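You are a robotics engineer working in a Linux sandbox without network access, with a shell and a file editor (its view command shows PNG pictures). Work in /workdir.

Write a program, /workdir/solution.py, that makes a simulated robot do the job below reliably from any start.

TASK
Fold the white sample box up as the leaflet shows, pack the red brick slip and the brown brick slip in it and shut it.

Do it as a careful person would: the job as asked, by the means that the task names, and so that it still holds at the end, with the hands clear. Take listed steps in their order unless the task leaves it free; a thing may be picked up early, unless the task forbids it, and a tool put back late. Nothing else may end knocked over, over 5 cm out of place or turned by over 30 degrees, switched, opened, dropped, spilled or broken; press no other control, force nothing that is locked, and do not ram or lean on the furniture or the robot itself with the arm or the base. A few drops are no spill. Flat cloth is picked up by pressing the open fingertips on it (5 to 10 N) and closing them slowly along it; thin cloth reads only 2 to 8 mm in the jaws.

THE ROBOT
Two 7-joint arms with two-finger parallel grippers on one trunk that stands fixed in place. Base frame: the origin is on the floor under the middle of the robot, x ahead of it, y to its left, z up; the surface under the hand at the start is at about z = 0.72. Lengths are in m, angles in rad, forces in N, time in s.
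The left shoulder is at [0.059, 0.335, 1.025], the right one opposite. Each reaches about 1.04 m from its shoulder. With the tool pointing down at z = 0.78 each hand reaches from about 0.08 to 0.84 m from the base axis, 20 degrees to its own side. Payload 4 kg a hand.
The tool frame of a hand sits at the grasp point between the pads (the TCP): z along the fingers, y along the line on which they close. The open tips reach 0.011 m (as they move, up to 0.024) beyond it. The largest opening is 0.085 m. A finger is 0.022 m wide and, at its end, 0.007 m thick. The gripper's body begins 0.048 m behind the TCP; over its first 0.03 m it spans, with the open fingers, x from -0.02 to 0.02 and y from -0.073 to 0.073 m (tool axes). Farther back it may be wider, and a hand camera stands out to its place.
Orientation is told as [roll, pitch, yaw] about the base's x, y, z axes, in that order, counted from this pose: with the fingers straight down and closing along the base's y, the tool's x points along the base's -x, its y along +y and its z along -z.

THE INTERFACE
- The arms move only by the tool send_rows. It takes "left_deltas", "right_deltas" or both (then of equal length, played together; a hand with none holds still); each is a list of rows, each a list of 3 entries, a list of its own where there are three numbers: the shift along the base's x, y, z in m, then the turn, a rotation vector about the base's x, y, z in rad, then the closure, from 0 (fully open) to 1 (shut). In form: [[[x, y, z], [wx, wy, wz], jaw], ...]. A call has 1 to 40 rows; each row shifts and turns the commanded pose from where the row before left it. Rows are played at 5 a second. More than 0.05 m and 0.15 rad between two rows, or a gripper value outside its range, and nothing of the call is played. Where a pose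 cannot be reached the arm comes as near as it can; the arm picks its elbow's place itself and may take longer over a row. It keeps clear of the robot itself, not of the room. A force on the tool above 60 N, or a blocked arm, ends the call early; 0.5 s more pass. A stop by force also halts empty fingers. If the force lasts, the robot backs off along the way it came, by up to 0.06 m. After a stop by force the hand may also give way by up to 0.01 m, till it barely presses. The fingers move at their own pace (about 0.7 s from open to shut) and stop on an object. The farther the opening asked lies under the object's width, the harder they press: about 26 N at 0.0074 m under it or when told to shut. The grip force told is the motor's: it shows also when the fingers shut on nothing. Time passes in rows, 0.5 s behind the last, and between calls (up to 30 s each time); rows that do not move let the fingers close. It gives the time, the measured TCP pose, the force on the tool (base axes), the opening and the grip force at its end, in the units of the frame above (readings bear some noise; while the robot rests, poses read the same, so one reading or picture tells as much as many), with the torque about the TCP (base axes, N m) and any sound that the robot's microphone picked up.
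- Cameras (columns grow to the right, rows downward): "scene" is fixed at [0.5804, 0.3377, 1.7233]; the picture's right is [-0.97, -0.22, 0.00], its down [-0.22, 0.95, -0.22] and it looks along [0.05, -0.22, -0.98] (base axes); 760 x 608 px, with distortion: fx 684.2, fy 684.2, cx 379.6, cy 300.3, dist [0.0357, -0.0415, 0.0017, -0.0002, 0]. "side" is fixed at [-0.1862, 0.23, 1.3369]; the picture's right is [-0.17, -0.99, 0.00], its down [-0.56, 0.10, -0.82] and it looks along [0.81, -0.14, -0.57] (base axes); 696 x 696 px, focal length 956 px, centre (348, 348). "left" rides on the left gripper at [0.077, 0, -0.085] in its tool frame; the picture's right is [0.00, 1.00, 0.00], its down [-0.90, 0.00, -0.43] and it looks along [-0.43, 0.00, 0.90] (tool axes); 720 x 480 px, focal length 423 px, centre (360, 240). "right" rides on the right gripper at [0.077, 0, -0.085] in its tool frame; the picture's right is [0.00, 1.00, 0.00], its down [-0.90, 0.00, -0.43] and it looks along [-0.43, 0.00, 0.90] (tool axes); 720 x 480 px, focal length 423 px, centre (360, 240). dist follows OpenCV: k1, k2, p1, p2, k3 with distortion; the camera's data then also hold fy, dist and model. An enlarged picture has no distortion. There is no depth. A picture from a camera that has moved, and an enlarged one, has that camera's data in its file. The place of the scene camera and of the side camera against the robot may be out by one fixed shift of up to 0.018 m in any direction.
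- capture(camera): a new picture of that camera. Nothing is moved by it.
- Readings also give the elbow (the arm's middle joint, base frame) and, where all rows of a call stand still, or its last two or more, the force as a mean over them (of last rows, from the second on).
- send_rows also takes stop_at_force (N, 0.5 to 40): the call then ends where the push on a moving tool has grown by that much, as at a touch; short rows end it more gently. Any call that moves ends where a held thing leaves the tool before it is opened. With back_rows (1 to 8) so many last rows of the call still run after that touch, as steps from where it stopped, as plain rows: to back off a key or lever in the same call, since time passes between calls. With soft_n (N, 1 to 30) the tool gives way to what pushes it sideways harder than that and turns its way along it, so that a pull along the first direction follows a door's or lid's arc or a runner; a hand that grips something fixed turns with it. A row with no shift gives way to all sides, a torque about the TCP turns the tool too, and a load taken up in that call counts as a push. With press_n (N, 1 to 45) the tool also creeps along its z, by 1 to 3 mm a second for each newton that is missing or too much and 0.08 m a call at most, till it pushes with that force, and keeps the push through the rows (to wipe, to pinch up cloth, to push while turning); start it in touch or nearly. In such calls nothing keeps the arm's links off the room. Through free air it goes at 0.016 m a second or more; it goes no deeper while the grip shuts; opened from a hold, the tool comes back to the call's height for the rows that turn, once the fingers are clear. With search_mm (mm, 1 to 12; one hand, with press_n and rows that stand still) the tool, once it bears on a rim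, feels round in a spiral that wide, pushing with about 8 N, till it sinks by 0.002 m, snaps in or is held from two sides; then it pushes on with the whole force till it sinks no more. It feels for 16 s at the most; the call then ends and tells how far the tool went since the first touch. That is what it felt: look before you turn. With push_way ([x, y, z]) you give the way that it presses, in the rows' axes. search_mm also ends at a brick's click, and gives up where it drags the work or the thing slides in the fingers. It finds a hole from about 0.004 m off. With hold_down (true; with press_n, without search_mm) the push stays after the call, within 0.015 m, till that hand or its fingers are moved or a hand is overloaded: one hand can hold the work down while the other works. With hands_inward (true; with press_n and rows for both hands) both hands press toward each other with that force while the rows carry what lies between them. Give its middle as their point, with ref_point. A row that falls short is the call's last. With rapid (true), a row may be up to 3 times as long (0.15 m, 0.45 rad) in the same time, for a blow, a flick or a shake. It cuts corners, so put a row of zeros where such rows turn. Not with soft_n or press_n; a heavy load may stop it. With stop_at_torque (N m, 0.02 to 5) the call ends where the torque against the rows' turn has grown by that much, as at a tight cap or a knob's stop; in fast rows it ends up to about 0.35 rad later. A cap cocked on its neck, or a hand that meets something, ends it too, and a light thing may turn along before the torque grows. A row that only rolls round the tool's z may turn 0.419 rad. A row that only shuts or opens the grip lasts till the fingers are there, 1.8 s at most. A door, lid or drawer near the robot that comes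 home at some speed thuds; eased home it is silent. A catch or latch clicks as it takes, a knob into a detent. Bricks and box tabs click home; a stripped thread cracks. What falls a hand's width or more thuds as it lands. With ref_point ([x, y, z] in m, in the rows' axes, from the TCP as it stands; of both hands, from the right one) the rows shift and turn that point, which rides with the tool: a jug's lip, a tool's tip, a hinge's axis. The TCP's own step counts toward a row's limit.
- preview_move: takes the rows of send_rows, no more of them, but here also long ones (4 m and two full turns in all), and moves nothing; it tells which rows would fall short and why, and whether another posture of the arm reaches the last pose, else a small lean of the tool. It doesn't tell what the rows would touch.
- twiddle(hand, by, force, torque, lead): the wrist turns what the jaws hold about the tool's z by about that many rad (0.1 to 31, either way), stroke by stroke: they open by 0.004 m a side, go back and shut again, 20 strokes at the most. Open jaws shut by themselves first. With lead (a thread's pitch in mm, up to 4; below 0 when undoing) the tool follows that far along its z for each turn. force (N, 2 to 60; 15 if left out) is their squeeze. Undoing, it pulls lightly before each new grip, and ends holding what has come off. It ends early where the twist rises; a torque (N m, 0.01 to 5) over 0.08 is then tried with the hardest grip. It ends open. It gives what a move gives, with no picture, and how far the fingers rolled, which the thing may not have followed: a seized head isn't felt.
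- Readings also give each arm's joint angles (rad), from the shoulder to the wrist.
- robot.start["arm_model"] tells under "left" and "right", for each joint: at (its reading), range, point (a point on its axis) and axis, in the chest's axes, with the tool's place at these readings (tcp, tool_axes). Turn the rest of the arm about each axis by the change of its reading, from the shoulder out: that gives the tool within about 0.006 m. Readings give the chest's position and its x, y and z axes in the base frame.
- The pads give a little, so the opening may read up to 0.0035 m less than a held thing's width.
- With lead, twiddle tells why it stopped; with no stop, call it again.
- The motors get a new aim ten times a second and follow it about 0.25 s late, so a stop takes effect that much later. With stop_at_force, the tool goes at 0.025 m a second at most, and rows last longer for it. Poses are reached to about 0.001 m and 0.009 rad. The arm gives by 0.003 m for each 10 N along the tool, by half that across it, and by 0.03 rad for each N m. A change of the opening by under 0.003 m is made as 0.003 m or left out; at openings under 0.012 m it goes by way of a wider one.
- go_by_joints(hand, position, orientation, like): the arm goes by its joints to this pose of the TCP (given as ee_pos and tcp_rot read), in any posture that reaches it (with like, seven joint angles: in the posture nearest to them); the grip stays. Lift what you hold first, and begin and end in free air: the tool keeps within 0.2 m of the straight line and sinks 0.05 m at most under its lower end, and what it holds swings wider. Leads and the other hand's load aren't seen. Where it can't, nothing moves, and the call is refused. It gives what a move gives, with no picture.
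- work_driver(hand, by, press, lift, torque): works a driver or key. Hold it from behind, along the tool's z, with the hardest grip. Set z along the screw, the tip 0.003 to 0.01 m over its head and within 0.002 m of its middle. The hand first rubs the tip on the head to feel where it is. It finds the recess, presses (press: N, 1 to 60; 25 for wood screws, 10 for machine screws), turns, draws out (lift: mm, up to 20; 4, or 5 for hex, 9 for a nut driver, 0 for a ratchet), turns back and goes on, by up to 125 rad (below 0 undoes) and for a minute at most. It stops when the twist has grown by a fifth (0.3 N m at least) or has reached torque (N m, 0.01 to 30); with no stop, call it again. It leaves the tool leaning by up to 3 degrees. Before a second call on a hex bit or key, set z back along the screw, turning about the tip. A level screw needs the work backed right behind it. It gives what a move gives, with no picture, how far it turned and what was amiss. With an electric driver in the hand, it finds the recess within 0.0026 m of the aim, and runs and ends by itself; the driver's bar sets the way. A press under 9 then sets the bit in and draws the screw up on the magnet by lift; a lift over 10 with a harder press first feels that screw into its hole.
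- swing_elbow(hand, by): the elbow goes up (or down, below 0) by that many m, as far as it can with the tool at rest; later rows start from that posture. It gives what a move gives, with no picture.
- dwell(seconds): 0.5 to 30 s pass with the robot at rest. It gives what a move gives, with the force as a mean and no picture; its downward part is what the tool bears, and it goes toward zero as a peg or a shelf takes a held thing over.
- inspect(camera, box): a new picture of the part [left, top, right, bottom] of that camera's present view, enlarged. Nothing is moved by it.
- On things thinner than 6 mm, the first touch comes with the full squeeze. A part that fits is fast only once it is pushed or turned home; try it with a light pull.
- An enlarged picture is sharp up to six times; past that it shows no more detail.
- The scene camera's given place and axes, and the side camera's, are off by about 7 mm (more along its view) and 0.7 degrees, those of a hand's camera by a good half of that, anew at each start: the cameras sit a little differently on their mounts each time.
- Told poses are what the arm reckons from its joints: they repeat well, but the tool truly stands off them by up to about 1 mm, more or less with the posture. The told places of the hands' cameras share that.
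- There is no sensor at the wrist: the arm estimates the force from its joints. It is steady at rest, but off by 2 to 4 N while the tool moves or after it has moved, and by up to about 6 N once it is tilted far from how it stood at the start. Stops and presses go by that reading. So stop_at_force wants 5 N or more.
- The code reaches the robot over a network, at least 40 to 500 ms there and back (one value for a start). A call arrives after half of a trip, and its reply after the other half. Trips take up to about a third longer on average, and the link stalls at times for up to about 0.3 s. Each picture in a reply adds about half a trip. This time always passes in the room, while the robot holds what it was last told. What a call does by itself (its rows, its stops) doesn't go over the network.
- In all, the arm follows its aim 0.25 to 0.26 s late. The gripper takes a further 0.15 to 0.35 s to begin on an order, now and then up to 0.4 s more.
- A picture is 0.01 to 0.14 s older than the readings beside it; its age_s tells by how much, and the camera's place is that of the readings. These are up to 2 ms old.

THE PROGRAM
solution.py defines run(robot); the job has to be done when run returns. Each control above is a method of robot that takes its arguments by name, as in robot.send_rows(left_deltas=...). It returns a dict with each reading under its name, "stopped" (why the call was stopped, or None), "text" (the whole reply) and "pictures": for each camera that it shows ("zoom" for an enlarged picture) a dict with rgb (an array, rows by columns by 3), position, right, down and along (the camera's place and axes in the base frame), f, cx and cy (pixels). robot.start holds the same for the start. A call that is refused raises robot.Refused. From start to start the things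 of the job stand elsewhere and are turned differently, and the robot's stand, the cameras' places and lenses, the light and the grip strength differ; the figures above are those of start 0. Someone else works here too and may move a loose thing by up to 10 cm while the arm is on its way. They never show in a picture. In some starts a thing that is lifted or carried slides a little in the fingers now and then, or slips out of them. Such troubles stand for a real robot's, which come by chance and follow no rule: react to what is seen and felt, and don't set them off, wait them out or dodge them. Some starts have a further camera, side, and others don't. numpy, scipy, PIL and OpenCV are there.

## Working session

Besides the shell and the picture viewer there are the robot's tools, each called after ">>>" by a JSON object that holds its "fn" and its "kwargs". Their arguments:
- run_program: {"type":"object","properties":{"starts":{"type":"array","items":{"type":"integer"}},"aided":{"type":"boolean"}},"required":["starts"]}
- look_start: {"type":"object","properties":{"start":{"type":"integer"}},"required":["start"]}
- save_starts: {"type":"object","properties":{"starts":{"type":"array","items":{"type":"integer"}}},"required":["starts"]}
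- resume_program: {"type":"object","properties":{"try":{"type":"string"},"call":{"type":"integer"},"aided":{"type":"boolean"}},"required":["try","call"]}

Start 0 reads:
time_s: 0.0
left_ee_pos: [0.473, 0.2686, 1.0527]
left_tcp_rot: [-0.002, 0.0, 0.0]
left_contact_force: [0.0, 0.0, 0.0]
left_ft_torque: [0.0, 0.0, 0.0]
left_width: 0.0851
left_grip_force: 0.1
left_joint angles: [-0.239, 0.311, -0.525, 1.51, 0.155, 1.361, 2.845]
left_elbow: [0.1811, 0.366, 1.4261]
right_ee_pos: [0.5272, -0.1348, 0.9658]
right_tcp_rot: [0.0, -0.002, -0.002]
right_contact_force: [0.0, 0.0, 0.0]
right_ft_torque: [0.0, 0.0, 0.0]
right_width: 0.0851
right_grip_force: 0.0
right_joint angles: [0.051, 0.604, -0.592, 1.393, 0.342, 1.246, 2.471]
right_elbow: [0.2961, -0.3252, 1.3729]
chest position: [-0.0, -0.0, 1.0248]
chest axes: [[1.0, 0.0, 0.0], [0.0, 1.0, 0.0], [0.0, 0.0, 1.0]]
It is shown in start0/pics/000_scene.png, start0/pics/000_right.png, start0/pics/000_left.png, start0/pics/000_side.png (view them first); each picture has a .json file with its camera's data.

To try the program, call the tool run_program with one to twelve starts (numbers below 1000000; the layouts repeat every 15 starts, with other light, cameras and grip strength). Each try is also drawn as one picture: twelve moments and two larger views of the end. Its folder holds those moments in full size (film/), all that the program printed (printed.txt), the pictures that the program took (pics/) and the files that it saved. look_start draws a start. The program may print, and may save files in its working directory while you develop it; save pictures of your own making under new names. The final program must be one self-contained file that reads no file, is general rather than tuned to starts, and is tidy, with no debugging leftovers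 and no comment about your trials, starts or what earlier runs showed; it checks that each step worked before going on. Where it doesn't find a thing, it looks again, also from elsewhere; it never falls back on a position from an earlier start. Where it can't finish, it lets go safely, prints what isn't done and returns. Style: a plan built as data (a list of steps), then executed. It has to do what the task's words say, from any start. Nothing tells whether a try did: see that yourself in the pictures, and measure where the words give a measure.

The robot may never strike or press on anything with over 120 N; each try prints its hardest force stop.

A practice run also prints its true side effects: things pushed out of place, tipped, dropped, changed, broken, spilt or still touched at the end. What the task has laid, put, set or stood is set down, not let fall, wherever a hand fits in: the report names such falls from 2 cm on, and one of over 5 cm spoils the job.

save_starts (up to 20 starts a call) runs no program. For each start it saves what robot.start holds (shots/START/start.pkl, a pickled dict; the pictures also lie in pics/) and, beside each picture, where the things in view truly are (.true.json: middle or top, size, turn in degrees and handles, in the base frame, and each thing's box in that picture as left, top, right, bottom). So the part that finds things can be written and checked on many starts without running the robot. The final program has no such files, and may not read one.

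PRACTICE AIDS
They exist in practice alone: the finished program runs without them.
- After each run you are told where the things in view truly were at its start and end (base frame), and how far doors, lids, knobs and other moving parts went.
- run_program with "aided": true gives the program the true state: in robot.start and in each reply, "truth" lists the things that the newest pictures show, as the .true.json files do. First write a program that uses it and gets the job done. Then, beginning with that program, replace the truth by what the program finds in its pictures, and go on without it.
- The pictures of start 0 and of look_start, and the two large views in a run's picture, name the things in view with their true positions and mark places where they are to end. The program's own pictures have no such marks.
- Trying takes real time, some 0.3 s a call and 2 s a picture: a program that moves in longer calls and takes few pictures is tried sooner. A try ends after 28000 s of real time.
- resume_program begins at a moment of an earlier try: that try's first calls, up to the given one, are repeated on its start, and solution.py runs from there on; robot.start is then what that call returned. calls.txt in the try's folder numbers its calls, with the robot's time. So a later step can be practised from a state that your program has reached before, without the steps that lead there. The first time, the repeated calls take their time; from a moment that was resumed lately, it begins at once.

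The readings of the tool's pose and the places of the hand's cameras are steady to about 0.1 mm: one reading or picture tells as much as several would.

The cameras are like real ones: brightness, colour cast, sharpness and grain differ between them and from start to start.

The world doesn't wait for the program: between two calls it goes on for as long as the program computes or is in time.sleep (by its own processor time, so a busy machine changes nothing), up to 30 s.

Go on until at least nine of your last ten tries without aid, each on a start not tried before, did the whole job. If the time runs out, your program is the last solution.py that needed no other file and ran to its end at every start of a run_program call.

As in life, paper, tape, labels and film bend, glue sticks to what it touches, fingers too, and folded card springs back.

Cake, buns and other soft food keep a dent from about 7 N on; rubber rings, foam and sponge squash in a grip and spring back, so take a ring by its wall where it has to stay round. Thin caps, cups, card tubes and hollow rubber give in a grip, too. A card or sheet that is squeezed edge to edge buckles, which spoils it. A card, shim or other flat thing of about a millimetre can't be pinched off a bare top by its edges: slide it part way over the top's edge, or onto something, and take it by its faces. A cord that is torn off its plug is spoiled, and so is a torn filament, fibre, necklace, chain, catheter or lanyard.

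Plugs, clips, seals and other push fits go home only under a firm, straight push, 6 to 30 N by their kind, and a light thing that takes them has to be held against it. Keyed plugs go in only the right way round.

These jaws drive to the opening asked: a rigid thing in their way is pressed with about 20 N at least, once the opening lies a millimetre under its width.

```bash
cd /workdir; ls -laR . | head -50; cat start0/pics/*.json; nproc; free -g; python3 --version; pip list 2>/dev/null
```

```text
.:
total 16
drwxr-xr-x  4 agent agent 4096 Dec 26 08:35 .
drwxr-xr-x 22 root  root  4096 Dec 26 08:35 ..
drwxr-xr-x  2 agent agent 4096 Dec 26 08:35 pics
drwxr-xr-x  3 agent agent 4096 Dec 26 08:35 start0

./pics:
total 8
drwxr-xr-x 2 agent agent 4096 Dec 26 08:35 .
drwxr-xr-x 4 agent agent 4096 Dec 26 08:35 ..

./start0:
total 12
drwxr-xr-x 3 agent agent 4096 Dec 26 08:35 .
drwxr-xr-x 4 agent agent 4096 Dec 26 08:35 ..
drwxr-xr-x 2 agent agent 4096 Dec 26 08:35 pics

./start0/pics:
total 2236
drwxr-xr-x 2 agent agent   4096 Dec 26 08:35 .
drwxr-xr-x 3 agent agent   4096 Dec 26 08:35 ..
-rw-r--r-- 1 agent agent    197 Jan  1  1970 000_left.json
-rw-r--r-- 1 agent agent 416032 Jan  1  1970 000_left.png
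-rw-r--r-- 1 agent agent    195 Jan  1  1970 000_right.json
-rw-r--r-- 1 agent agent 505623 Jan  1  1970 000_right.png
-rw-r--r-- 1 agent agent    277 Jan  1  1970 000_scene.json
-rw-r--r-- 1 agent agent 572401 Jan  1  1970 000_scene.png
-rw-r--r-- 1 agent agent    197 Jan  1  1970 000_side.json
-rw-r--r-- 1 agent agent 765934 Jan  1  1970 000_side.png
{"position": [0.3966, 0.2684, 1.1376], "right": [0.0011, 1.0, -0.0011], "down": [0.9028, -0.0006, 0.4301], "along": [0.4301, -0.0014, -0.9028], "f": 423.2, "cx": 360.0, "cy": 240.0, "age_s": 0.036}{"position": [0.4511, -0.1353, 1.0504], "right": [0.0032, 1.0, 0.0007], "down": [0.902, -0.0032, 0.4316], "along": [0.4316, -0.0008, -0.902], "f": 423.2, "cx": 360.0, "cy": 240.0, "age_s": 0.036}{"position": [0.5804, 0.3377, 1.7233], "right": [-0.9746, -0.224, 0.0], "down": [-0.2184, 0.9504, -0.2212], "along": [0.0496, -0.2156, -0.9752], "f": 684.2, "cx": 379.6, "cy": 300.3, "fy": 684.2, "dist": [0.0357, -0.0415, 0.0017, -0.0002, 0], "model": "radial", "age_s": 0.067}{"position": [-0.1862, 0.23, 1.3369], "right": [-0.1704, -0.9854, 0.0], "down": [-0.563, 0.0973, -0.8207], "along": [0.8087, -0.1398, -0.5714], "f": 956.1, "cx": 348.0, "cy": 348.0, "age_s": 0.066}2
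               total        used        free      shared  buff/cache   available
Mem:               3           0           3           0           0           3
Swap:              0           0           0
Python 3.13.15
```

View /workdir/start0/pics/000_scene.png

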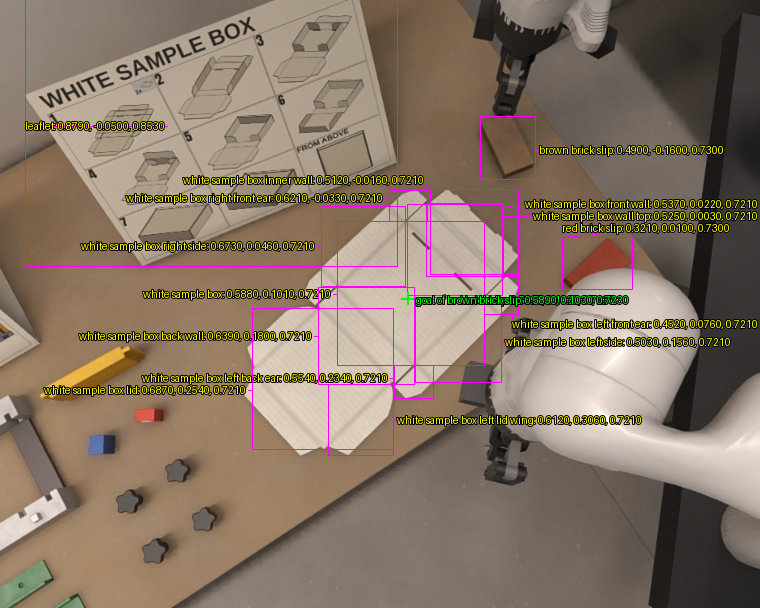

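View /workdir/start0/pics/000_right.png

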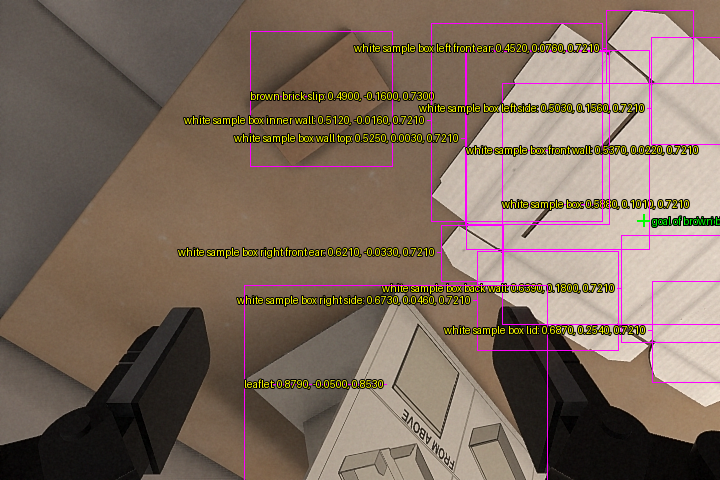

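View /workdir/start0/pics/000_left.png

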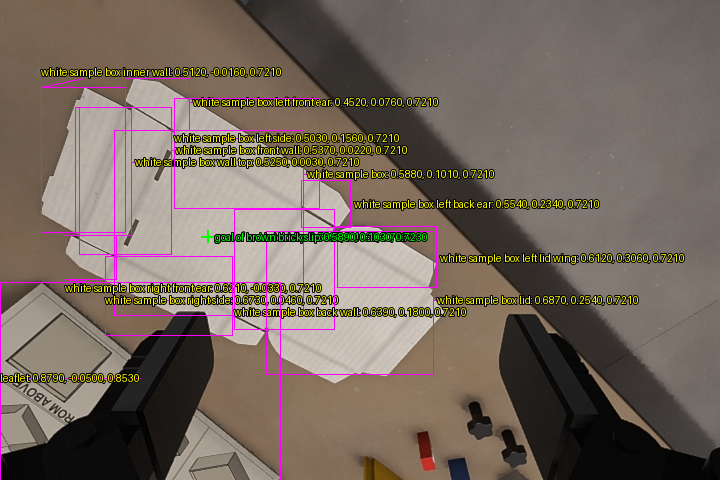

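View /workdir/start0/pics/000_side.png

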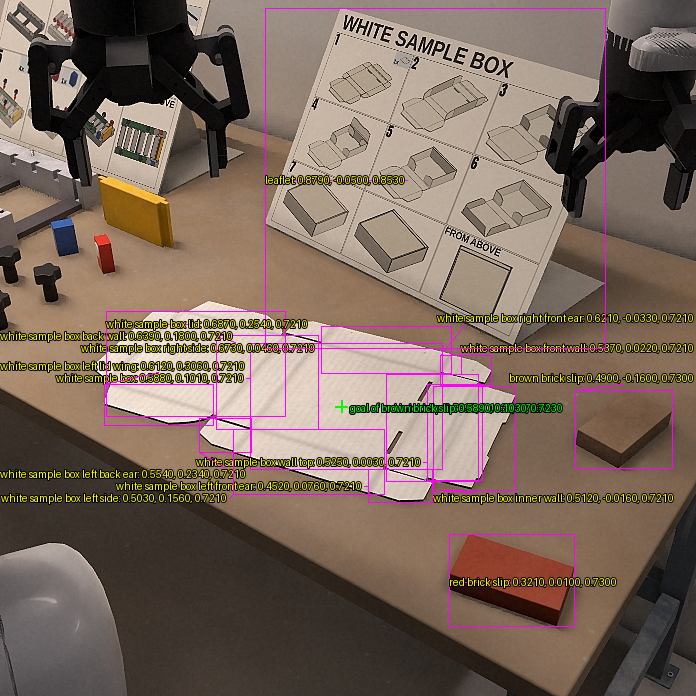

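>>> {"fn": "save_starts", "kwargs": {"starts": [0,1,2,3,4,5,6,7,8,9,10,11,12,13,14]}}

```text
shots/0: start.pkl, pics/000_scene.true.json, pics/000_right.true.json, pics/000_left.true.json, pics/000_side.true.json
shots/1: start.pkl, pics/000_scene.true.json, pics/000_right.true.json, pics/000_left.true.json, pics/000_side.true.json
shots/2: start.pkl, pics/000_scene.true.json, pics/000_right.true.json, pics/000_left.true.json, pics/000_side.true.json
shots/3: start.pkl, pics/000_scene.true.json, pics/000_right.true.json, pics/000_left.true.json, pics/000_side.true.json
shots/4: start.pkl, pics/000_scene.true.json, pics/000_right.true.json, pics/000_left.true.json, pics/000_side.true.json
shots/5: start.pkl, pics/000_scene.true.json, pics/000_right.true.json, pics/000_left.true.json, pics/000_side.true.json
shots/6: start.pkl, pics/000_scene.true.json, pics/000_right.true.json, pics/000_left.true.json, pics/000_side.true.json
shots/7: start.pkl, pics/000_scene.true.json, pics/000_right.true.json, pics/000_left.true.json, pics/000_side.true.json
shots/8: start.pkl, pics/000_scene.true.json, pics/000_right.true.json, pics/000_left.true.json, pics/000_side.true.json
shots/9: start.pkl, pics/000_scene.true.json, pics/000_right.true.json, pics/000_left.true.json, pics/000_side.true.json
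shots/10: start.pkl, pics/000_scene.true.json, pics/000_right.true.json, pics/000_left.true.json, pics/000_side.true.json
shots/11: start.pkl, pics/000_scene.true.json, pics/000_right.true.json, pics/000_left.true.json, pics/000_side.true.json
shots/12: start.pkl, pics/000_scene.true.json, pics/000_right.true.json, pics/000_left.true.json, pics/000_side.true.json
shots/13: start.pkl, pics/000_scene.true.json, pics/000_right.true.json, pics/000_left.true.json, pics/000_side.true.json
shots/14: start.pkl, pics/000_scene.true.json, pics/000_right.true.json, pics/000_left.true.json, pics/000_side.true.json
```

```bash
cd /workdir; ls shots/0 shots/0/pics; cat shots/0/pics/000_scene.true.json; python3 -c "
import pickle
s=pickle.load(open('shots/0/start.pkl','rb'))
for k,v in s.items():
    if k=='pictures':
        for c,p in v.items(): print(c,{a:(b if a!='rgb' else b.shape) for a,b in p.items()})
    else: print(k,v)
"; python3 -c "
import numpy,scipy,cv2,PIL;print(numpy.__version__,scipy.__version__,cv2.__version__,PIL.__version__)
try:
  import mujoco; print(mujoco.__version__)
except Exception as e: print(e)
try:
  import matplotlib; print(matplotlib.__version__)
except Exception as e: print(e)
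"; which gcc g++ cc
```

```text
shots/0:
pics
start.pkl

shots/0/pics:
000_left.json
000_left.png
000_left.true.json
000_right.json
000_right.png
000_right.true.json
000_scene.json
000_scene.png
000_scene.true.json
000_side.json
000_side.png
000_side.true.json
{"time_s": 0.0, "things": [{"name": "white sample box", "centre": [0.588, 0.101, 0.721], "size": [0.163, 0.148, 0.003], "yaw": -33.0, "tilt": 0, "foot_top_z": [0.72, 0.723], "box": [337, 221, 484, 365]}, {"name": "red brick slip", "centre": [0.321, 0.01, 0.73], "size": [0.092, 0.05, 0.02], "yaw": -124.0, "tilt": 0, "foot_top_z": [0.72, 0.74], "box": [562, 237, 632, 289]}, {"name": "white sample box inside", "top": [0.589, 0.103, 0.723], "size": [0.136, 0.111], "yaw": -33.0}, {"name": "brown brick slip", "centre": [0.49, -0.16, 0.73], "size": [0.092, 0.05, 0.02], "yaw": 125.0, "tilt": 0, "foot_top_z": [0.72, 0.74], "box": [480, 116, 535, 179]}, {"name": "white sample box inner wall", "centre": [0.512, -0.016, 0.721], "handles": [[0.506, -0.025, 0.721]], "moves": "turns", "axis": [-0.84, 0.54, 0.0], "pivot": [0.523, 0.001, 0.721], "now": 0.0, "shut_open": [90.0, 0.0], "box": [430, 189, 518, 274]}, {"name": "white sample box wall top", "centre": [0.525, 0.003, 0.721], "moves": "turns", "axis": [-0.84, 0.54, 0.0], "pivot": [0.527, 0.006, 0.721], "now": 0.0, "shut_open": [90.0, 0.0], "box": [426, 203, 503, 276]}, {"name": "white sample box right front ear", "centre": [0.621, -0.033, 0.721], "handles": [[0.608, -0.046, 0.721]], "moves": "turns", "axis": [-0.84, 0.54, 0.0], "pivot": [0.635, -0.014, 0.721], "now": 0.0, "shut_open": [90.0, 0.0], "box": [389, 190, 427, 221]}, {"name": "white sample box front wall", "centre": [0.537, 0.022, 0.721], "moves": "turns", "axis": [-0.84, 0.54, 0.0], "pivot": [0.548, 0.039, 0.721],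 "now": -0.0, "shut_open": [90.0, 0.0], "box": [407, 204, 502, 295]}, {"name": "white sample box left front ear", "centre": [0.452, 0.076, 0.721], "handles": [[0.449, 0.057, 0.721]], "moves": "turns", "axis": [-0.84, 0.54, 0.0], "pivot": [0.464, 0.097, 0.721], "now": 0.0, "shut_open": [90.0, 0.0], "box": [484, 276, 518, 314]}, {"name": "white sample box right side", "centre": [0.673, 0.046, 0.721], "moves": "turns", "axis": [-0.54, -0.84, 0.0], "pivot": [0.656, 0.057, 0.721], "now": 0.0, "shut_open": [90.0, 0.0], "box": [321, 206, 405, 286]}, {"name": "white sample box left back ear", "centre": [0.554, 0.234, 0.721], "handles": [[0.57, 0.243, 0.721]], "moves": "turns", "axis": [0.84, -0.54, 0.0], "pivot": [0.541, 0.216, 0.721], "now": 0.0, "shut_open": [90.0, 0.0], "box": [394, 365, 433, 398]}, {"name": "white sample box left side", "centre": [0.503, 0.156, 0.721], "moves": "turns", "axis": [0.54, 0.84, 0.0], "pivot": [0.52, 0.145, 0.721], "now": 0.0, "shut_open": [90.0, 0.0], "box": [415, 297, 501, 382]}, {"name": "white sample box left lid wing", "centre": [0.612, 0.306, 0.721], "handles": [[0.609, 0.318, 0.721]], "moves": "turns", "axis": [0.54, 0.84, 0.0], "pivot": [0.623, 0.296, 0.721], "now": 0.0, "shut_open": [90.0, 0.0], "box": [328, 384, 393, 455]}, {"name": "white sample box back wall", "centre": [0.639, 0.18, 0.721], "moves": "turns", "axis": [0.84, -0.54, 0.0], "pivot": [0.628, 0.163, 0.721], "now": -0.0, "shut_open": [90.0, 0.0], "box": [318, 287, 414, 384]}, {"name": "leaflet", "centre": [0.879, -0.05, 0.853], "size": [0.42, 0.193, 0.265], "yaw": -144.0, "tilt": 0, "foot_top_z": [0.72, 0.985], "box": [25, -8, 397, 266]}, {"name": "white sample box lid", "centre": [0.687, 0.254, 0.721], "moves": "turns", "axis": [0.84, -0.54, 0.0], "pivot": [0.65, 0.196, 0.721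], "now": 0.0, "shut_open": [90.0, 0.0], "box": [252, 308, 393, 449]}]}stopped None
text time_s: 0.0
left_ee_pos: [0.473, 0.2686, 1.0527]
left_tcp_rot: [-0.002, 0.0, 0.0]
left_contact_force: [0.0, 0.0, 0.0]
left_ft_torque: [0.0, 0.0, 0.0]
left_width: 0.0851
left_grip_force: 0.1
left_joint angles: [-0.239, 0.311, -0.525, 1.51, 0.155, 1.361, 2.845]
left_elbow: [0.1811, 0.366, 1.4261]
right_ee_pos: [0.5272, -0.1348, 0.9658]
right_tcp_rot: [0.0, -0.002, -0.002]
right_contact_force: [0.0, 0.0, 0.0]
right_ft_torque: [0.0, 0.0, 0.0]
right_width: 0.0851
right_grip_force: 0.0
right_joint angles: [0.051, 0.604, -0.592, 1.393, 0.342, 1.246, 2.471]
right_elbow: [0.2961, -0.3252, 1.3729]
chest position: [-0.0, -0.0, 1.0248]
chest axes: [[1.0, 0.0, 0.0], [0.0, 1.0, 0.0], [0.0, 0.0, 1.0]]
time_s 0.0
left_ee_pos [0.473, 0.2686, 1.0527]
left_tcp_rot [-0.002, 0.0, 0.0]
left_contact_force [0.0, 0.0, 0.0]
left_ft_torque [0.0, 0.0, 0.0]
left_width 0.0851
left_grip_force 0.1
left_joint angles [-0.239, 0.311, -0.525, 1.51, 0.155, 1.361, 2.845]
left_elbow [0.1811, 0.366, 1.4261]
right_ee_pos [0.5272, -0.1348, 0.9658]
right_tcp_rot [0.0, -0.002, -0.002]
right_contact_force [0.0, 0.0, 0.0]
right_ft_torque [0.0, 0.0, 0.0]
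right_width 0.0851
right_grip_force 0.0
right_joint angles [0.051, 0.604, -0.592, 1.393, 0.342, 1.246, 2.471]
right_elbow [0.2961, -0.3252, 1.3729]
chest position [-0.0, -0.0, 1.0248]
chest axes [[1.0, 0.0, 0.0], [0.0, 1.0, 0.0], [0.0, 0.0, 1.0]]
scene {'position': array([0.5804, 0.3377, 1.7233]), 'right': array([-0.9746, -0.224 ,  0.    ]), 'down': array([-0.2184,  0.9504, -0.2212]), 'along': array([ 0.0496, -0.2156, -0.9752]), 'f': 684.2, 'cx': 379.6, 'cy': 300.3, 'fy': 684.2, 'dist': array([ 0.0357, -0.0415,  0.0017, -0.0002,  0.    ]), 'model': 'radial', 'age_s': 0.067, 'rgb': (608, 760, 3)}
right {'position': array([ 0.4511, -0.1353,  1.0504]), 'right': array([3.2e-03, 1.0e+00, 7.0e-04]), 'down': array([ 0.902 , -0.0032,  0.4316]), 'along': array([ 4.316e-01, -8.000e-04, -9.020e-01]), 'f': 423.2, 'cx': 360.0, 'cy': 240.0, 'age_s': 0.036, 'rgb': (480, 720, 3)}
left {'position': array([0.3966, 0.2684, 1.1376]), 'right': array([ 0.0011,  1.    , -0.0011]), 'down': array([ 9.028e-01, -6.000e-04,  4.301e-01]), 'along': array([ 0.4301, -0.0014, -0.9028]), 'f': 423.2, 'cx': 360.0, 'cy': 240.0, 'age_s': 0.036, 'rgb': (480, 720, 3)}
side {'position': array([-0.1862,  0.23  ,  1.3369]), 'right': array([-0.1704, -0.9854,  0.    ]), 'down': array([-0.563 ,  0.0973, -0.8207]), 'along': array([ 0.8087, -0.1398, -0.5714]), 'f': 956.1, 'cx': 348.0, 'cy': 348.0, 'age_s': 0.066, 'rgb': (696, 696, 3)}
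arm_model {'left': {'at': [-0.23876, 0.31154, -0.525, 1.51006, 0.15603, 1.36205, 2.84419], 'range': [[-3.05433, 3.05433], [-2.19911, 2.19911], [-3.05433, 3.05433], [0.03491, 2.53073], [-3.05433, 3.05433], [-2.04204, 2.04204], [-3.05433, 3.05433]], 'point': [[0.06, 0.33, -0.1284], [0.0587, 0.3352, 0.0], [0.1199, 0.3567, 0.2003], [0.1809, 0.3658, 0.4015], [0.3742, 0.2999, 0.3593], [0.4732, 0.2693, 0.3374], [0.4731, 0.2688, 0.1699]], 'axis': [[0.0, 0.0, -1.0], [-0.2364, 0.9716, 0.0], [0.2978, 0.0725, 0.9519], [0.2589, 0.9536, -0.1536], [0.9352, -0.2873, -0.207], [0.2933, 0.956, -0.0016], [-0.0002, -0.0017, -1.0]], 'slides': [False, False, False, False, False, False, False], 'tcp': [0.4731, 0.2686, 0.0279], 'tool_axes': [[-1.0, 0.0003, 0.0002], [0.0003, 1.0, -0.0017], [-0.0002, -0.0017, -1.0]]}, 'right': {'at': [0.05061, 0.60371, -0.59132, 1.39225, 0.34156, 1.24651, 2.47139], 'range': [[-3.05433, 3.05433], [-2.19911, 2.19911], [-3.05433, 3.05433], [0.03491, 2.53073], [-3.05433, 3.05433], [-2.04204, 2.04204], [-3.05433, 3.05433]], 'point': [[0.06, -0.33, -0.1284], [0.0603, -0.3354, 0.0], [0.1799, -0.3357, 0.1732], [0.296, -0.3245, 0.3484], [0.448, -0.197, 0.2842], [0.5268, -0.1347, 0.2506], [0.5269, -0.1347, 0.0831]], 'axis': [[0.0, 0.0, 1.0], [-0.0506, 0.9987, 0.0], [-0.567, -0.0287, -0.8233], [-0.5003, 0.806, 0.3164], [-0.7447, -0.5869, 0.3176], [-0.6193, 0.7851, -0.0012], [-0.0015, 0.0003, 1.0]], 'slides': [False, False, False, False, False, False, False], 'tcp': [0.5271, -0.1347, -0.0589], 'tool_axes': [[-1.0, 0.0023, -0.0015], [0.0023, 1.0, -0.0003], [0.0015, -0.0003, -1.0]]}}
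2.3.5 1.16.1 4.12.0 12.3.0
3.10.0
No module named 'matplotlib'which: no gcc in (/usr/local/sbin:/usr/local/bin:/usr/sbin:/usr/bin:/sbin:/bin)
which: no g++ in (/usr/local/sbin:/usr/local/bin:/usr/sbin:/usr/bin:/sbin:/bin)
which: no cc in (/usr/local/sbin:/usr/local/bin:/usr/sbin:/usr/bin:/sbin:/bin)
```

```bash
cd /workdir; mkdir -p dev v; cat > dev/sheet.py <<'E'
import pickle, numpy as np, cv2, sys, json
for cam,sc in (('scene',0.62),('side',0.62)):
    ims=[]
    for i in range(15):
        s=pickle.load(open(f'shots/{i}/start.pkl','rb'))
        if cam not in s['pictures']: continue
        im=s['pictures'][cam]['rgb'][:,:,::-1]
        im=cv2.resize(im,(470,376 if cam=='scene' else 470),interpolation=cv2.INTER_AREA).copy()
        cv2.putText(im,str(i),(5,25),0,0.9,(0,255,0),2)
        ims.append(im)
    while len(ims)%4: ims.append(np.zeros_like(ims[0]))
    cv2.imwrite(f'v/sheet_{cam}.png',np.vstack([np.hstack(ims[i:i+4]) for i in range(0,len(ims),4)]))
for i in range(15):
    s=pickle.load(open(f'shots/{i}/start.pkl','rb'))
    T={}
    for c in s['pictures']:
        for t in json.load(open(f'shots/{i}/pics/000_{c}.true.json'))['things']: T[t['name']]=t
    print(i,list(s['pictures']),s['left_ee_pos'],s['right_ee_pos'],s['chest position'],s['pictures']['scene']['position'],s['pictures']['scene']['rgb'].shape)
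    for n,t in T.items():
        if 'size' in t: print('   ',n,t.get('centre',t.get('top')),t['size'],t['yaw'])
E
python3 dev/sheet.py
```

```text
0 ['scene', 'right', 'left', 'side'] [0.473, 0.2686, 1.0527] [0.5272, -0.1348, 0.9658] [-0.0, -0.0, 1.0248] [0.5804 0.3377 1.7233] (608, 760, 3)
    white sample box [0.588, 0.101, 0.721] [0.163, 0.148, 0.003] -33.0
    red brick slip [0.321, 0.01, 0.73] [0.092, 0.05, 0.02] -124.0
    white sample box inside [0.589, 0.103, 0.723] [0.136, 0.111] -33.0
    brown brick slip [0.49, -0.16, 0.73] [0.092, 0.05, 0.02] 125.0
    leaflet [0.879, -0.05, 0.853] [0.42, 0.193, 0.265] -144.0
1 ['scene', 'right', 'left', 'side'] [0.5165, 0.1677, 0.9868] [0.4987, -0.2154, 1.0026] [-0.0001, -0.0001, 1.0248] [ 0.5176 -0.018   1.6861] (608, 760, 3)
    white sample box [0.573, 0.022, 0.721] [0.163, 0.148, 0.003] -76.0
    red brick slip [0.345, 0.044, 0.73] [0.092, 0.05, 0.02] -159.0
    white sample box inside [0.574, 0.023, 0.723] [0.136, 0.111] -76.0
    brown brick slip [0.336, -0.087, 0.73] [0.092, 0.05, 0.02] -149.0
    leaflet [0.708, -0.273, 0.853] [0.42, 0.193, 0.265] -174.0
2 ['scene', 'right', 'left', 'side'] [0.5176, 0.3577, 0.9538] [0.5215, -0.1514, 1.0177] [-0.0, -0.0001, 1.0249] [0.5066 0.2598 1.708 ] (608, 760, 3)
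    white sample box [0.596, 0.158, 0.721] [0.163, 0.148, 0.003] -73.0
    red brick slip [0.381, -0.023, 0.73] [0.092, 0.05, 0.02] 143.0
    white sample box inside [0.598, 0.158, 0.723] [0.136, 0.111] -73.0
    brown brick slip [0.522, -0.074, 0.73] [0.092, 0.05, 0.02] 40.0
    leaflet [0.806, -0.144, 0.853] [0.42, 0.193, 0.265] -134.0
3 ['scene', 'right', 'left', 'side'] [0.5045, 0.2028, 1.0239] [0.5223, -0.1522, 0.9546] [-0.0001, -0.0001, 1.0248] [0.6502 0.0571 1.6906] (608, 760, 3)
    white sample box [0.565, 0.07, 0.721] [0.163, 0.148, 0.003] -60.0
    red brick slip [0.367, -0.01, 0.73] [0.092, 0.05, 0.02] -78.0
    white sample box inside [0.567, 0.071, 0.723] [0.136, 0.111] -60.0
    brown brick slip [0.52, -0.137, 0.73] [0.092, 0.05, 0.02] 169.0
    leaflet [0.843, -0.062, 0.853] [0.42, 0.193, 0.265] -135.0
4 ['scene', 'right', 'left', 'side'] [0.5079, 0.1924, 1.0335] [0.4925, -0.2311, 1.0506] [-0.0002, -0.0001, 1.0249] [0.7412 0.0199 1.6892] (608, 760, 3)
    white sample box [0.55, 0.057, 0.721] [0.163, 0.148, 0.003] -53.0
    red brick slip [0.37, -0.039, 0.73] [0.092, 0.05, 0.02] 128.0
    white sample box inside [0.551, 0.058, 0.723] [0.136, 0.111] -53.0
    brown brick slip [0.505, -0.145, 0.73] [0.092, 0.05, 0.02] -18.0
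5 ['scene', 'right', 'left', 'side'] [0.4569, 0.2947, 1.0369] [0.4529, -0.0803, 1.0271] [-0.0001, 0.0002, 1.0249] [0.2581 0.0507 1.6753] (608, 760, 3)
    white sample box [0.547, 0.174, 0.721] [0.163, 0.148, 0.003] -63.0
    red brick slip [0.359, 0.036, 0.73] [0.092, 0.05, 0.02] 14.0
    white sample box inside [0.548, 0.175, 0.723] [0.136, 0.111] -63.0
    brown brick slip [0.58, -0.096, 0.73] [0.092, 0.05, 0.02] -95.0
6 ['scene', 'right', 'left', 'side'] [0.4358, 0.1468, 1.048] [0.5071, -0.195, 0.9714] [-0.0003, -0.0, 1.0248] [0.4462 0.5839 1.9806] (608, 760, 3)
    white sample box [0.594, 0.032, 0.721] [0.163, 0.148, 0.003] -42.0
    red brick slip [0.327, 0.013, 0.73] [0.092, 0.05, 0.02] 174.0
    white sample box inside [0.595, 0.033, 0.723] [0.136, 0.111] -42.0
    brown brick slip [0.497, -0.154, 0.73] [0.092, 0.05, 0.02] -8.0
    leaflet [0.847, -0.081, 0.853] [0.42, 0.193, 0.265] -138.0
7 ['scene', 'right', 'left', 'side'] [0.542, 0.3157, 0.9598] [0.5133, -0.1782, 0.9987] [-0.0001, -0.0001, 1.0245] [0.2597 0.237  1.6695] (608, 760, 3)
    white sample box [0.568, 0.129, 0.721] [0.163, 0.148, 0.003] -18.0
    red brick slip [0.374, 0.018, 0.73] [0.092, 0.05, 0.02] 18.0
    white sample box inside [0.568, 0.13, 0.723] [0.136, 0.111] -18.0
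    brown brick slip [0.508, -0.111, 0.73] [0.092, 0.05, 0.02] 176.0
8 ['scene', 'right', 'left', 'side'] [0.4923, 0.2297, 1.0276] [0.5089, -0.1907, 1.0455] [-0.0, 0.0001, 1.0247] [0.7051 0.3598 1.67  ] (608, 760, 3)
    white sample box [0.598, 0.118, 0.721] [0.163, 0.148, 0.003] -68.0
    red brick slip [0.431, 0.007, 0.73] [0.092, 0.05, 0.02] -78.0
    white sample box inside [0.6, 0.119, 0.723] [0.136, 0.111] -68.0
    brown brick slip [0.524, -0.139, 0.73] [0.092, 0.05, 0.02] -172.0
9 ['scene', 'right', 'left', 'side'] [0.543, 0.3136, 0.9937] [0.4962, -0.2205, 0.9757] [-0.0001, -0.0002, 1.0248] [0.3985 0.1856 1.6704] (608, 760, 3)
    white sample box [0.61, 0.088, 0.721] [0.163, 0.148, 0.003] -47.0
    red brick slip [0.414, -0.013, 0.73] [0.092, 0.05, 0.02] -154.0
    white sample box inside [0.611, 0.089, 0.723] [0.136, 0.111] -47.0
    brown brick slip [0.532, -0.107, 0.73] [0.092, 0.05, 0.02] 170.0
10 ['scene', 'right', 'left', 'side'] [0.5134, 0.1795, 1.0294] [0.5292, -0.2483, 0.9614] [0.0001, 0.0, 1.0248] [ 0.2954 -0.0411  1.6386] (608, 760, 3)
    white sample box [0.546, 0.098, 0.721] [0.163, 0.148, 0.003] -67.0
    red brick slip [0.396, -0.067, 0.73] [0.092, 0.05, 0.02] 7.0
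    white sample box inside [0.548, 0.099, 0.723] [0.136, 0.111] -67.0
    brown brick slip [0.563, -0.154, 0.73] [0.092, 0.05, 0.02] 163.0
11 ['scene', 'right', 'left', 'side'] [0.4953, 0.2244, 1.0431] [0.5107, -0.1853, 0.9566] [-0.0, -0.0, 1.0247] [0.6123 0.437  1.678 ] (608, 760, 3)
    white sample box [0.591, 0.161, 0.721] [0.163, 0.148, 0.003] -72.0
    red brick slip [0.413, 0.035, 0.73] [0.092, 0.05, 0.02] -106.0
    white sample box inside [0.592, 0.161, 0.723] [0.136, 0.111] -72.0
    brown brick slip [0.522, -0.185, 0.73] [0.092, 0.05, 0.02] -135.0
12 ['scene', 'right', 'left', 'side'] [0.4774, 0.2604, 1.0052] [0.5036, -0.2043, 0.9895] [-0.0002, 0.0001, 1.0247] [0.6597 0.0689 1.7508] (608, 760, 3)
    white sample box [0.619, 0.152, 0.721] [0.163, 0.148, 0.003] -42.0
    red brick slip [0.398, -0.061, 0.73] [0.092, 0.05, 0.02] 126.0
    white sample box inside [0.62, 0.153, 0.723] [0.136, 0.111] -42.0
    brown brick slip [0.542, -0.137, 0.73] [0.092, 0.05, 0.02] -84.0
    leaflet [0.824, -0.151, 0.853] [0.42, 0.193, 0.265] -122.0
13 ['scene', 'right', 'left', 'side'] [0.5028, 0.206, 1.0219] [0.5051, -0.2007, 1.0144] [0.0002, 0.0001, 1.0247] [0.6466 0.0089 1.7294] (608, 760, 3)
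    white sample box [0.587, 0.051, 0.721] [0.163, 0.148, 0.003] -97.0
    red brick slip [0.362, 0.084, 0.73] [0.092, 0.05, 0.02] -149.0
    white sample box inside [0.589, 0.051, 0.723] [0.136, 0.111] -97.0
    brown brick slip [0.397, -0.133, 0.73] [0.092, 0.05, 0.02] -75.0
    leaflet [0.73, -0.286, 0.853] [0.42, 0.193, 0.265] -164.0
14 ['scene', 'right', 'left', 'side'] [0.5172, 0.3542, 1.0058] [0.5345, -0.0984, 1.0068] [0.0001, -0.0, 1.0248] [0.596  0.2869 1.7014] (608, 760, 3)
    white sample box [0.623, 0.17, 0.721] [0.163, 0.148, 0.003] -52.0
    red brick slip [0.441, 0.029, 0.73] [0.092, 0.05, 0.02] -149.0
    white sample box inside [0.625, 0.171, 0.723] [0.136, 0.111] -52.0
    brown brick slip [0.747, -0.057, 0.73] [0.092, 0.05, 0.02] 30.0
```

View /workdir/v/sheet_scene.png

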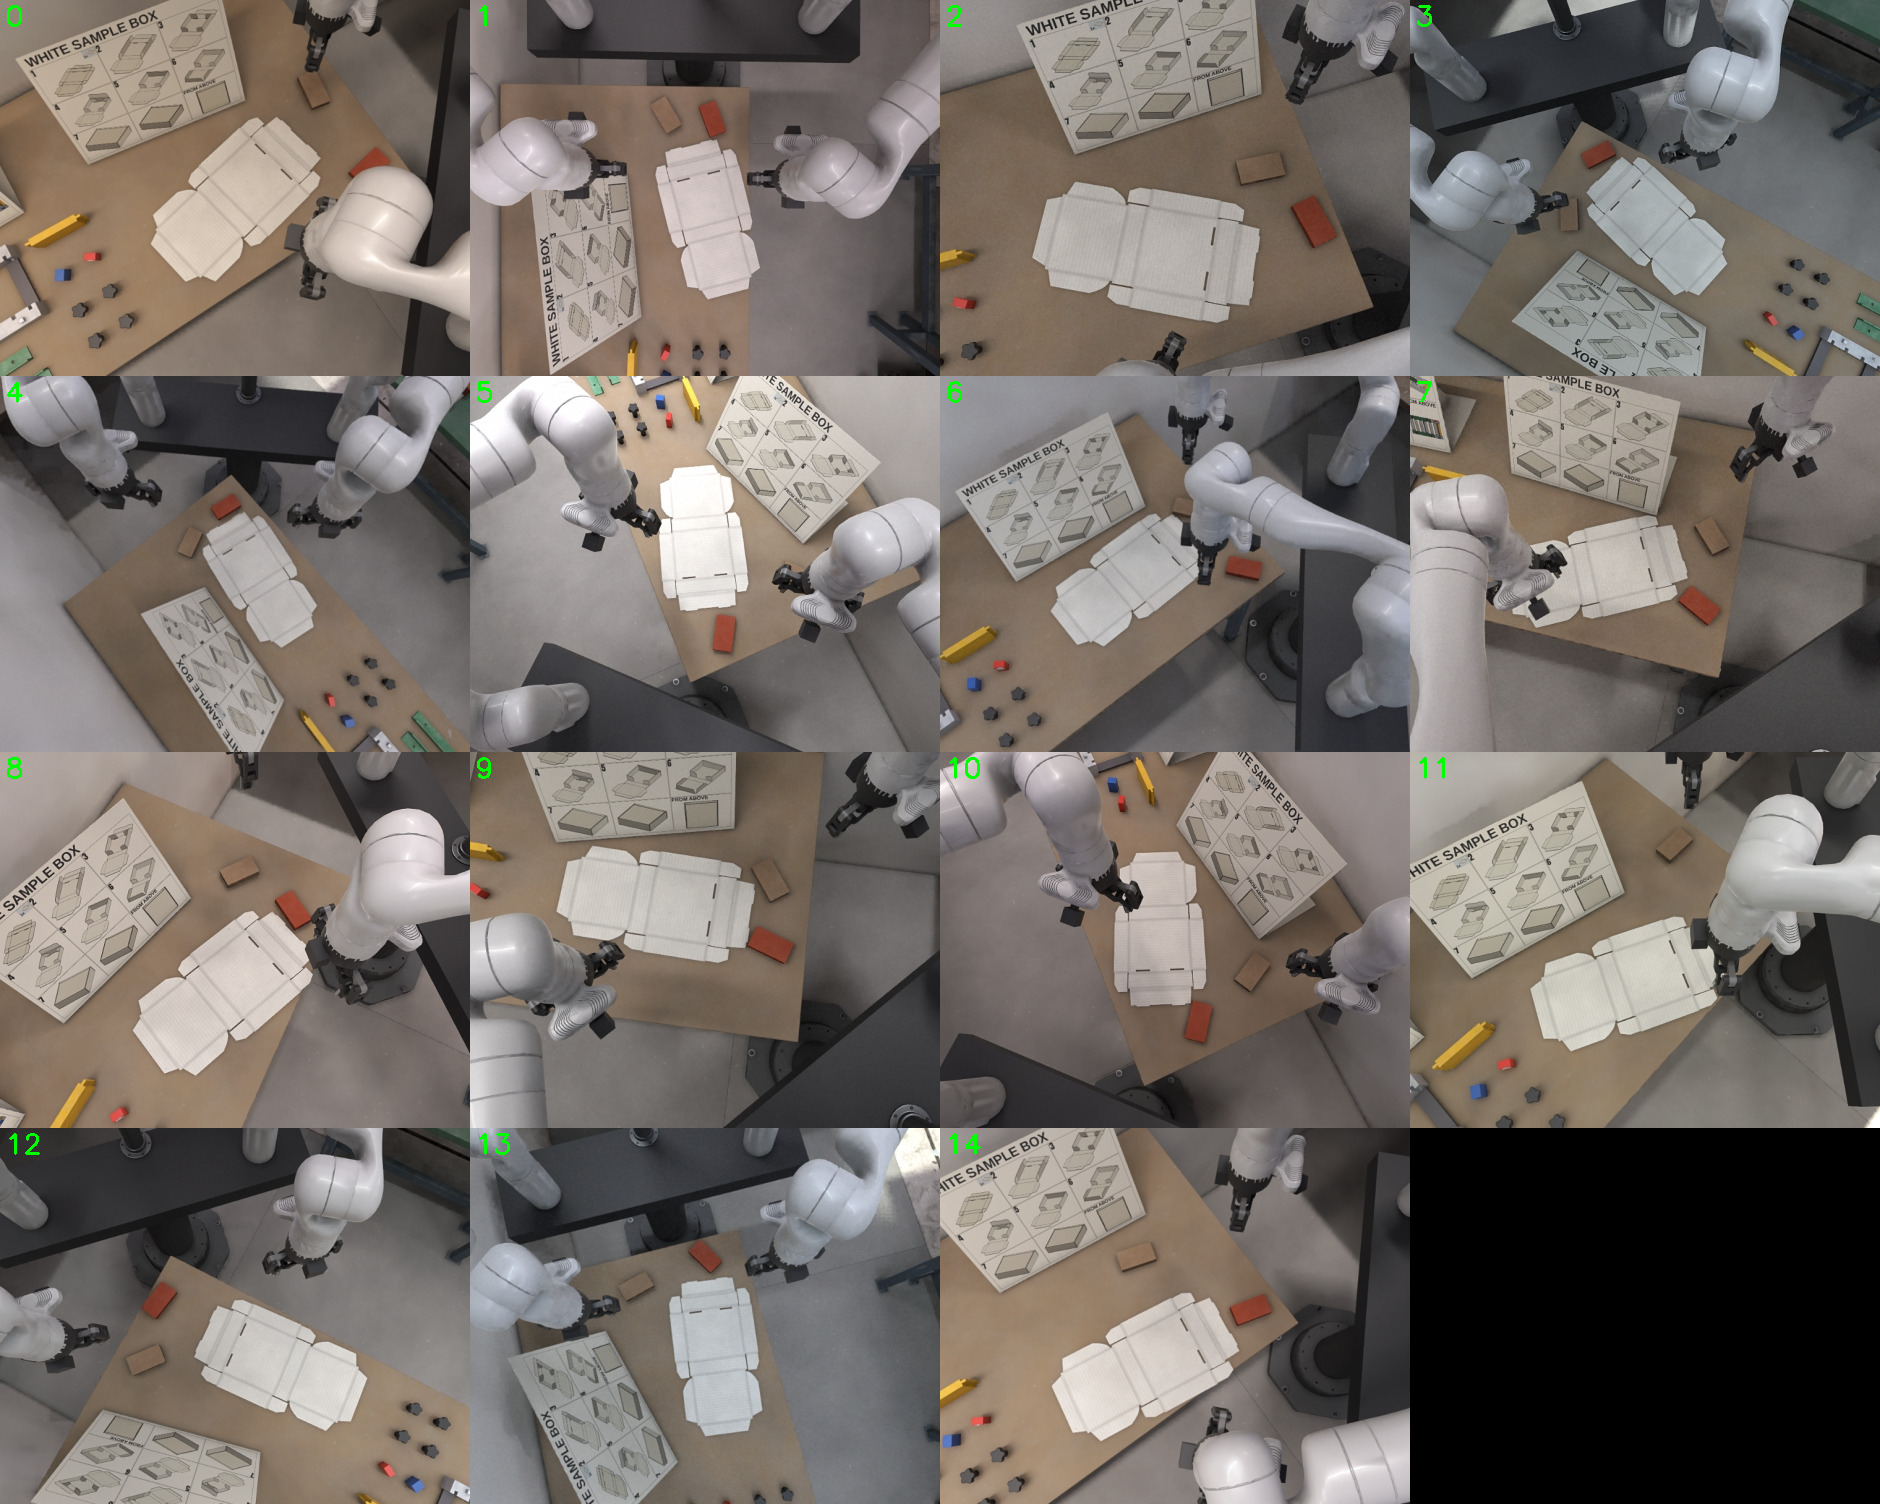

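```bash
cd /workdir; cat > solution.py <<'E'
import numpy as np, pickle
def run(robot):
    print(robot.start.get('truth'))
    r=robot.inspect(camera='side',box=[300,20,480,200])
    r=robot.inspect(camera='side',box=[430,40,610,220])
    r=robot.inspect(camera='side',box=[260,130,440,310])
    r=robot.inspect(camera='side',box=[400,150,580,330])
    r=robot.inspect(camera='side',box=[90,280,330,520])
    r=robot.inspect(camera='side',box=[300,280,540,520])
    r=robot.inspect(camera='scene',box=[240,180,530,470])
    print({k:(v if k!='rgb' else v.shape) for k,v in r['pictures']['zoom'].items()})
    print(r['text'])
    print(dir(robot))
E
```

```text
(no output)
```

>>> {"fn": "run_program", "kwargs": {"starts": [0], "aided": true}}

```text
start 0: the program ran to its end; ended at 1 s after 7 calls; force stops 0; side effects: none; picture: runs/002_start0/film.png
truly, at the start (base frame, m): white sample box middle [0.588, 0.101, 0.721], turned -33.0 degrees; red brick slip middle [0.321, 0.01, 0.73], turned -124.0 degrees; white sample box inside top [0.589, 0.103, 0.723], turned -33.0 degrees; brown brick slip middle [0.49, -0.16, 0.73], turned 125.0 degrees; white sample box inner wall middle [0.512, -0.016, 0.721], turned to 0.0 degrees (shut 90.0, open 0.0); white sample box wall top middle [0.525, 0.003, 0.721], turned to 0.0 degrees (shut 90.0, open 0.0); white sample box right front ear middle [0.621, -0.033, 0.721], turned to 0.0 degrees (shut 90.0, open 0.0); white sample box front wall middle [0.537, 0.022, 0.721], turned to -0.0 degrees (shut 90.0, open 0.0); white sample box left front ear middle [0.452, 0.076, 0.721], turned to 0.0 degrees (shut 90.0, open 0.0); white sample box right side middle [0.673, 0.046, 0.721], turned to 0.0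 degrees (shut 90.0, open 0.0); white sample box left back ear middle [0.554, 0.234, 0.721], turned to 0.0 degrees (shut 90.0, open 0.0); white sample box left side middle [0.503, 0.156, 0.721], turned to 0.0 degrees (shut 90.0, open 0.0); white sample box left lid wing middle [0.612, 0.306, 0.721], turned to 0.0 degrees (shut 90.0, open 0.0); white sample box back wall middle [0.639, 0.18, 0.721], turned to -0.0 degrees (shut 90.0, open 0.0); leaflet middle [0.879, -0.05, 0.853], turned -144.0 degrees; white sample box lid middle [0.687, 0.254, 0.721], turned to 0.0 degrees (shut 90.0, open 0.0)
truly, at the end (base frame, m): white sample box middle [0.588, 0.101, 0.721], turned -33.0 degrees; red brick slip middle [0.321, 0.01, 0.73], turned -124.0 degrees; white sample box inside top [0.589, 0.103, 0.723], turned -33.0 degrees; brown brick slip middle [0.49, -0.16, 0.73], turned 125.0 degrees; white sample box inner wall middle [0.512, -0.016, 0.721], turned to 0.0 degrees (shut 90.0, open 0.0); white sample box wall top middle [0.525, 0.003, 0.721], turned to 0.0 degrees (shut 90.0, open 0.0); white sample box right front ear middle [0.621, -0.033, 0.721], turned to 0.0 degrees (shut 90.0, open 0.0); white sample box front wall middle [0.537, 0.022, 0.721], turned to -0.0 degrees (shut 90.0, open 0.0); white sample box left front ear middle [0.452, 0.076, 0.721], turned to 0.0 degrees (shut 90.0, open 0.0); white sample box right side middle [0.673, 0.046, 0.721], turned to 0.0 degrees (shut 90.0, open 0.0); white sample box left back ear middle [0.554, 0.234, 0.721], turned to 0.0 degrees (shut 90.0, open 0.0); white sample box left side middle [0.503, 0.156, 0.721], turned to 0.0 degrees (shut 90.0, open 0.0); white sample box left lid wing middle [0.612, 0.306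, 0.721], turned to 0.0 degrees (shut 90.0, open 0.0); white sample box back wall middle [0.639, 0.18, 0.721], turned to -0.0 degrees (shut 90.0, open 0.0); leaflet middle [0.879, -0.05, 0.853], turned -144.0 degrees; white sample box lid middle [0.687, 0.254, 0.721], turned to 0.0 degrees (shut 90.0, open 0.0)
truly, parts that move: white sample box inner wall turns from 90 (shut) to 0 (open) degrees: 0 at the start, 0 to 0 on the way, 0 at the end; white sample box wall top turns from 90 (shut) to 0 (open) degrees: 0 at the start, 0 to 0 on the way, 0 at the end; white sample box right front ear turns from 90 (shut) to 0 (open) degrees: 0 at the start, 0 to 0 on the way, 0 at the end; white sample box front wall turns from 90 (shut) to 0 (open) degrees: -0 at the start, -0 to -0 on the way, -0 at the end; white sample box left front ear turns from 90 (shut) to 0 (open) degrees: 0 at the start, 0 to 0 on the way, 0 at the end; white sample box right side turns from 90 (shut) to 0 (open) degrees: 0 at the start, 0 to 0 on the way, 0 at the end; white sample box left back ear turns from 90 (shut) to 0 (open) degrees: 0 at the start, 0 to 0 on the way, 0 at the end; white sample box left side turns from 90 (shut) to 0 (open) degrees: 0 at the start, 0 to 0 on the way, 0 at the end
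x front wall', 'centre': [0.537, 0.022, 0.721], 'moves': 'turns', 'axis': [-0.84, 0.54, 0.0], 'pivot': [0.548, 0.039, 0.721], 'now': -0.0, 'shut_open': [90.0, 0.0]}, {'name': 'white sample box left front ear', 'centre': [0.452, 0.076, 0.721], 'handles': [[0.449, 0.057, 0.721]], 'moves': 'turns', 'axis': [-0.84, 0.54, 0.0], 'pivot': [0.464, 0.097, 0.721], 'now': 0.0, 'shut_open': [90.0, 0.0]}, {'name': 'white sample box right side', 'centre': [0.673, 0.046, 0.721], 'moves': 'turns', 'axis': [-0.54, -0.84, 0.0], 'pivot': [0.656, 0.057, 0.721], 'now': 0.0, 'shut_open': [90.0, 0.0]}, {'name': 'white sample box left back ear', 'centre': [0.554, 0.234, 0.721], 'handles': [[0.57, 0.243, 0.721]], 'moves': 'turns', 'axis': [0.84, -0.54, 0.0], 'pivot': [0.541, 0.216, 0.721], 'now': 0.0, 'shut_open': [90.0, 0.0]}, {'name': 'white sample box left side', 'centre': [0.503, 0.156, 0.721], 'moves': 'turns', 'axis': [0.54, 0.84, 0.0], 'pivot': [0.52, 0.145, 0.721], 'now': 0.0, 'shut_open': [90.0, 0.0]}, {'name': 'white sample box left lid wing', 'centre': [0.612, 0.306, 0.721], 'handles': [[0.609, 0.318, 0.721]], 'moves': 'turns', 'axis': [0.54, 0.84, 0.0], 'pivot': [0.623, 0.296, 0.721], 'now': 0.0, 'shut_open': [90.0, 0.0]}, {'name': 'white sample box back wall', 'centre': [0.639, 0.18, 0.721], 'moves': 'turns', 'axis': [0.84, -0.54, 0.0], 'pivot': [0.628, 0.163, 0.721], 'now': -0.0, 'shut_open': [90.0, 0.0]}, {'name': 'leaflet', 'centre': [0.879, -0.05, 0.853], 'size': [0.42, 0.193, 0.265], 'yaw': -144.0, 'tilt': 0, 'foot_top_z': [0.72, 0.985]}, {'name': 'white sample box lid', 'centre': [0.687, 0.254, 0.721], 'moves': 'turns', 'axis': [0.84, -0.54, 0.0], 'pivot': [0.65, 0.196, 0.721], 'now': 0.0, 'shut_open': [90.0, 0.0]}]
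{'position': array([0.5804, 0.3377, 1.7233]), 'right': array([-0.9746, -0.224 ,  0.    ]), 'down': array([-0.2184,  0.9504, -0.2212]), 'along': array([ 0.0496, -0.2156, -0.9752]), 'f': 1434.0, 'cx': 368.6, 'cy': 252.1, 'age_s': 0.075, 'rgb': (607, 760, 3)}
2.10 times; it has an f, cx and cy of its own
['Refused', '__class__', '__delattr__', '__dict__', '__dir__', '__doc__', '__eq__', '__firstlineno__', '__format__', '__ge__', '__getattr__', '__getattribute__', '__getstate__', '__gt__', '__hash__', '__init__', '__init_subclass__', '__le__', '__lt__', '__module__', '__ne__', '__new__', '__reduce__', '__reduce_ex__', '__repr__', '__setattr__', '__sizeof__', '__static_attributes__', '__str__', '__subclasshook__', '__weakref__', '_answer', '_n', 'start']
```

```bash
cd /workdir; ls -R runs | head -50; cat runs/002_start0/calls.txt; python3 -c "
import cv2,numpy as np,glob
f=sorted(glob.glob('runs/002_start0/pics/*zoom*.png'));print(f)
ims=[cv2.imread(x) for x in f]
print([i.shape for i in ims])
cv2.imwrite('v/a.png',np.vstack([np.hstack(ims[0:2]),np.hstack(ims[2:4])]))
cv2.imwrite('v/b.png',np.hstack(ims[4:6]))
"
```

```text
runs:
002_start0

runs/002_start0:
calls.txt
film
film.png
pics
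printed.txt
solution.py

runs/002_start0/film:
00_0s.png
01_0s.png
02_0s.png
03_0s.png
04_0s.png
05_0s.png
06_1s.png
07_1s.png
08_1s.png
09_1s.png
10_1s.png
11_1s.png

runs/002_start0/pics:
000_left.json
000_left.png
000_right.json
000_right.png
000_scene.json
000_scene.png
000_side.json
000_side.png
001_zoom.json
001_zoom.png
002_zoom.json
002_zoom.png
003_zoom.json
003_zoom.png
004_zoom.json
004_zoom.png
005_zoom.json
005_zoom.png
006_zoom.json
006_zoom.png
007_zoom.json
007_zoom.png
1 0.1 s inspect
2 0.2 s inspect
3 0.3 s inspect
4 0.3 s inspect
5 0.4 s inspect
6 0.5 s inspect
7 0.6 s inspect
['runs/002_start0/pics/001_zoom.png', 'runs/002_start0/pics/002_zoom.png', 'runs/002_start0/pics/003_zoom.png', 'runs/002_start0/pics/004_zoom.png', 'runs/002_start0/pics/005_zoom.png', 'runs/002_start0/pics/006_zoom.png', 'runs/002_start0/pics/007_zoom.png']
[(696, 696, 3), (696, 696, 3), (696, 696, 3), (696, 696, 3), (696, 696, 3), (696, 696, 3), (607, 760, 3)]
```

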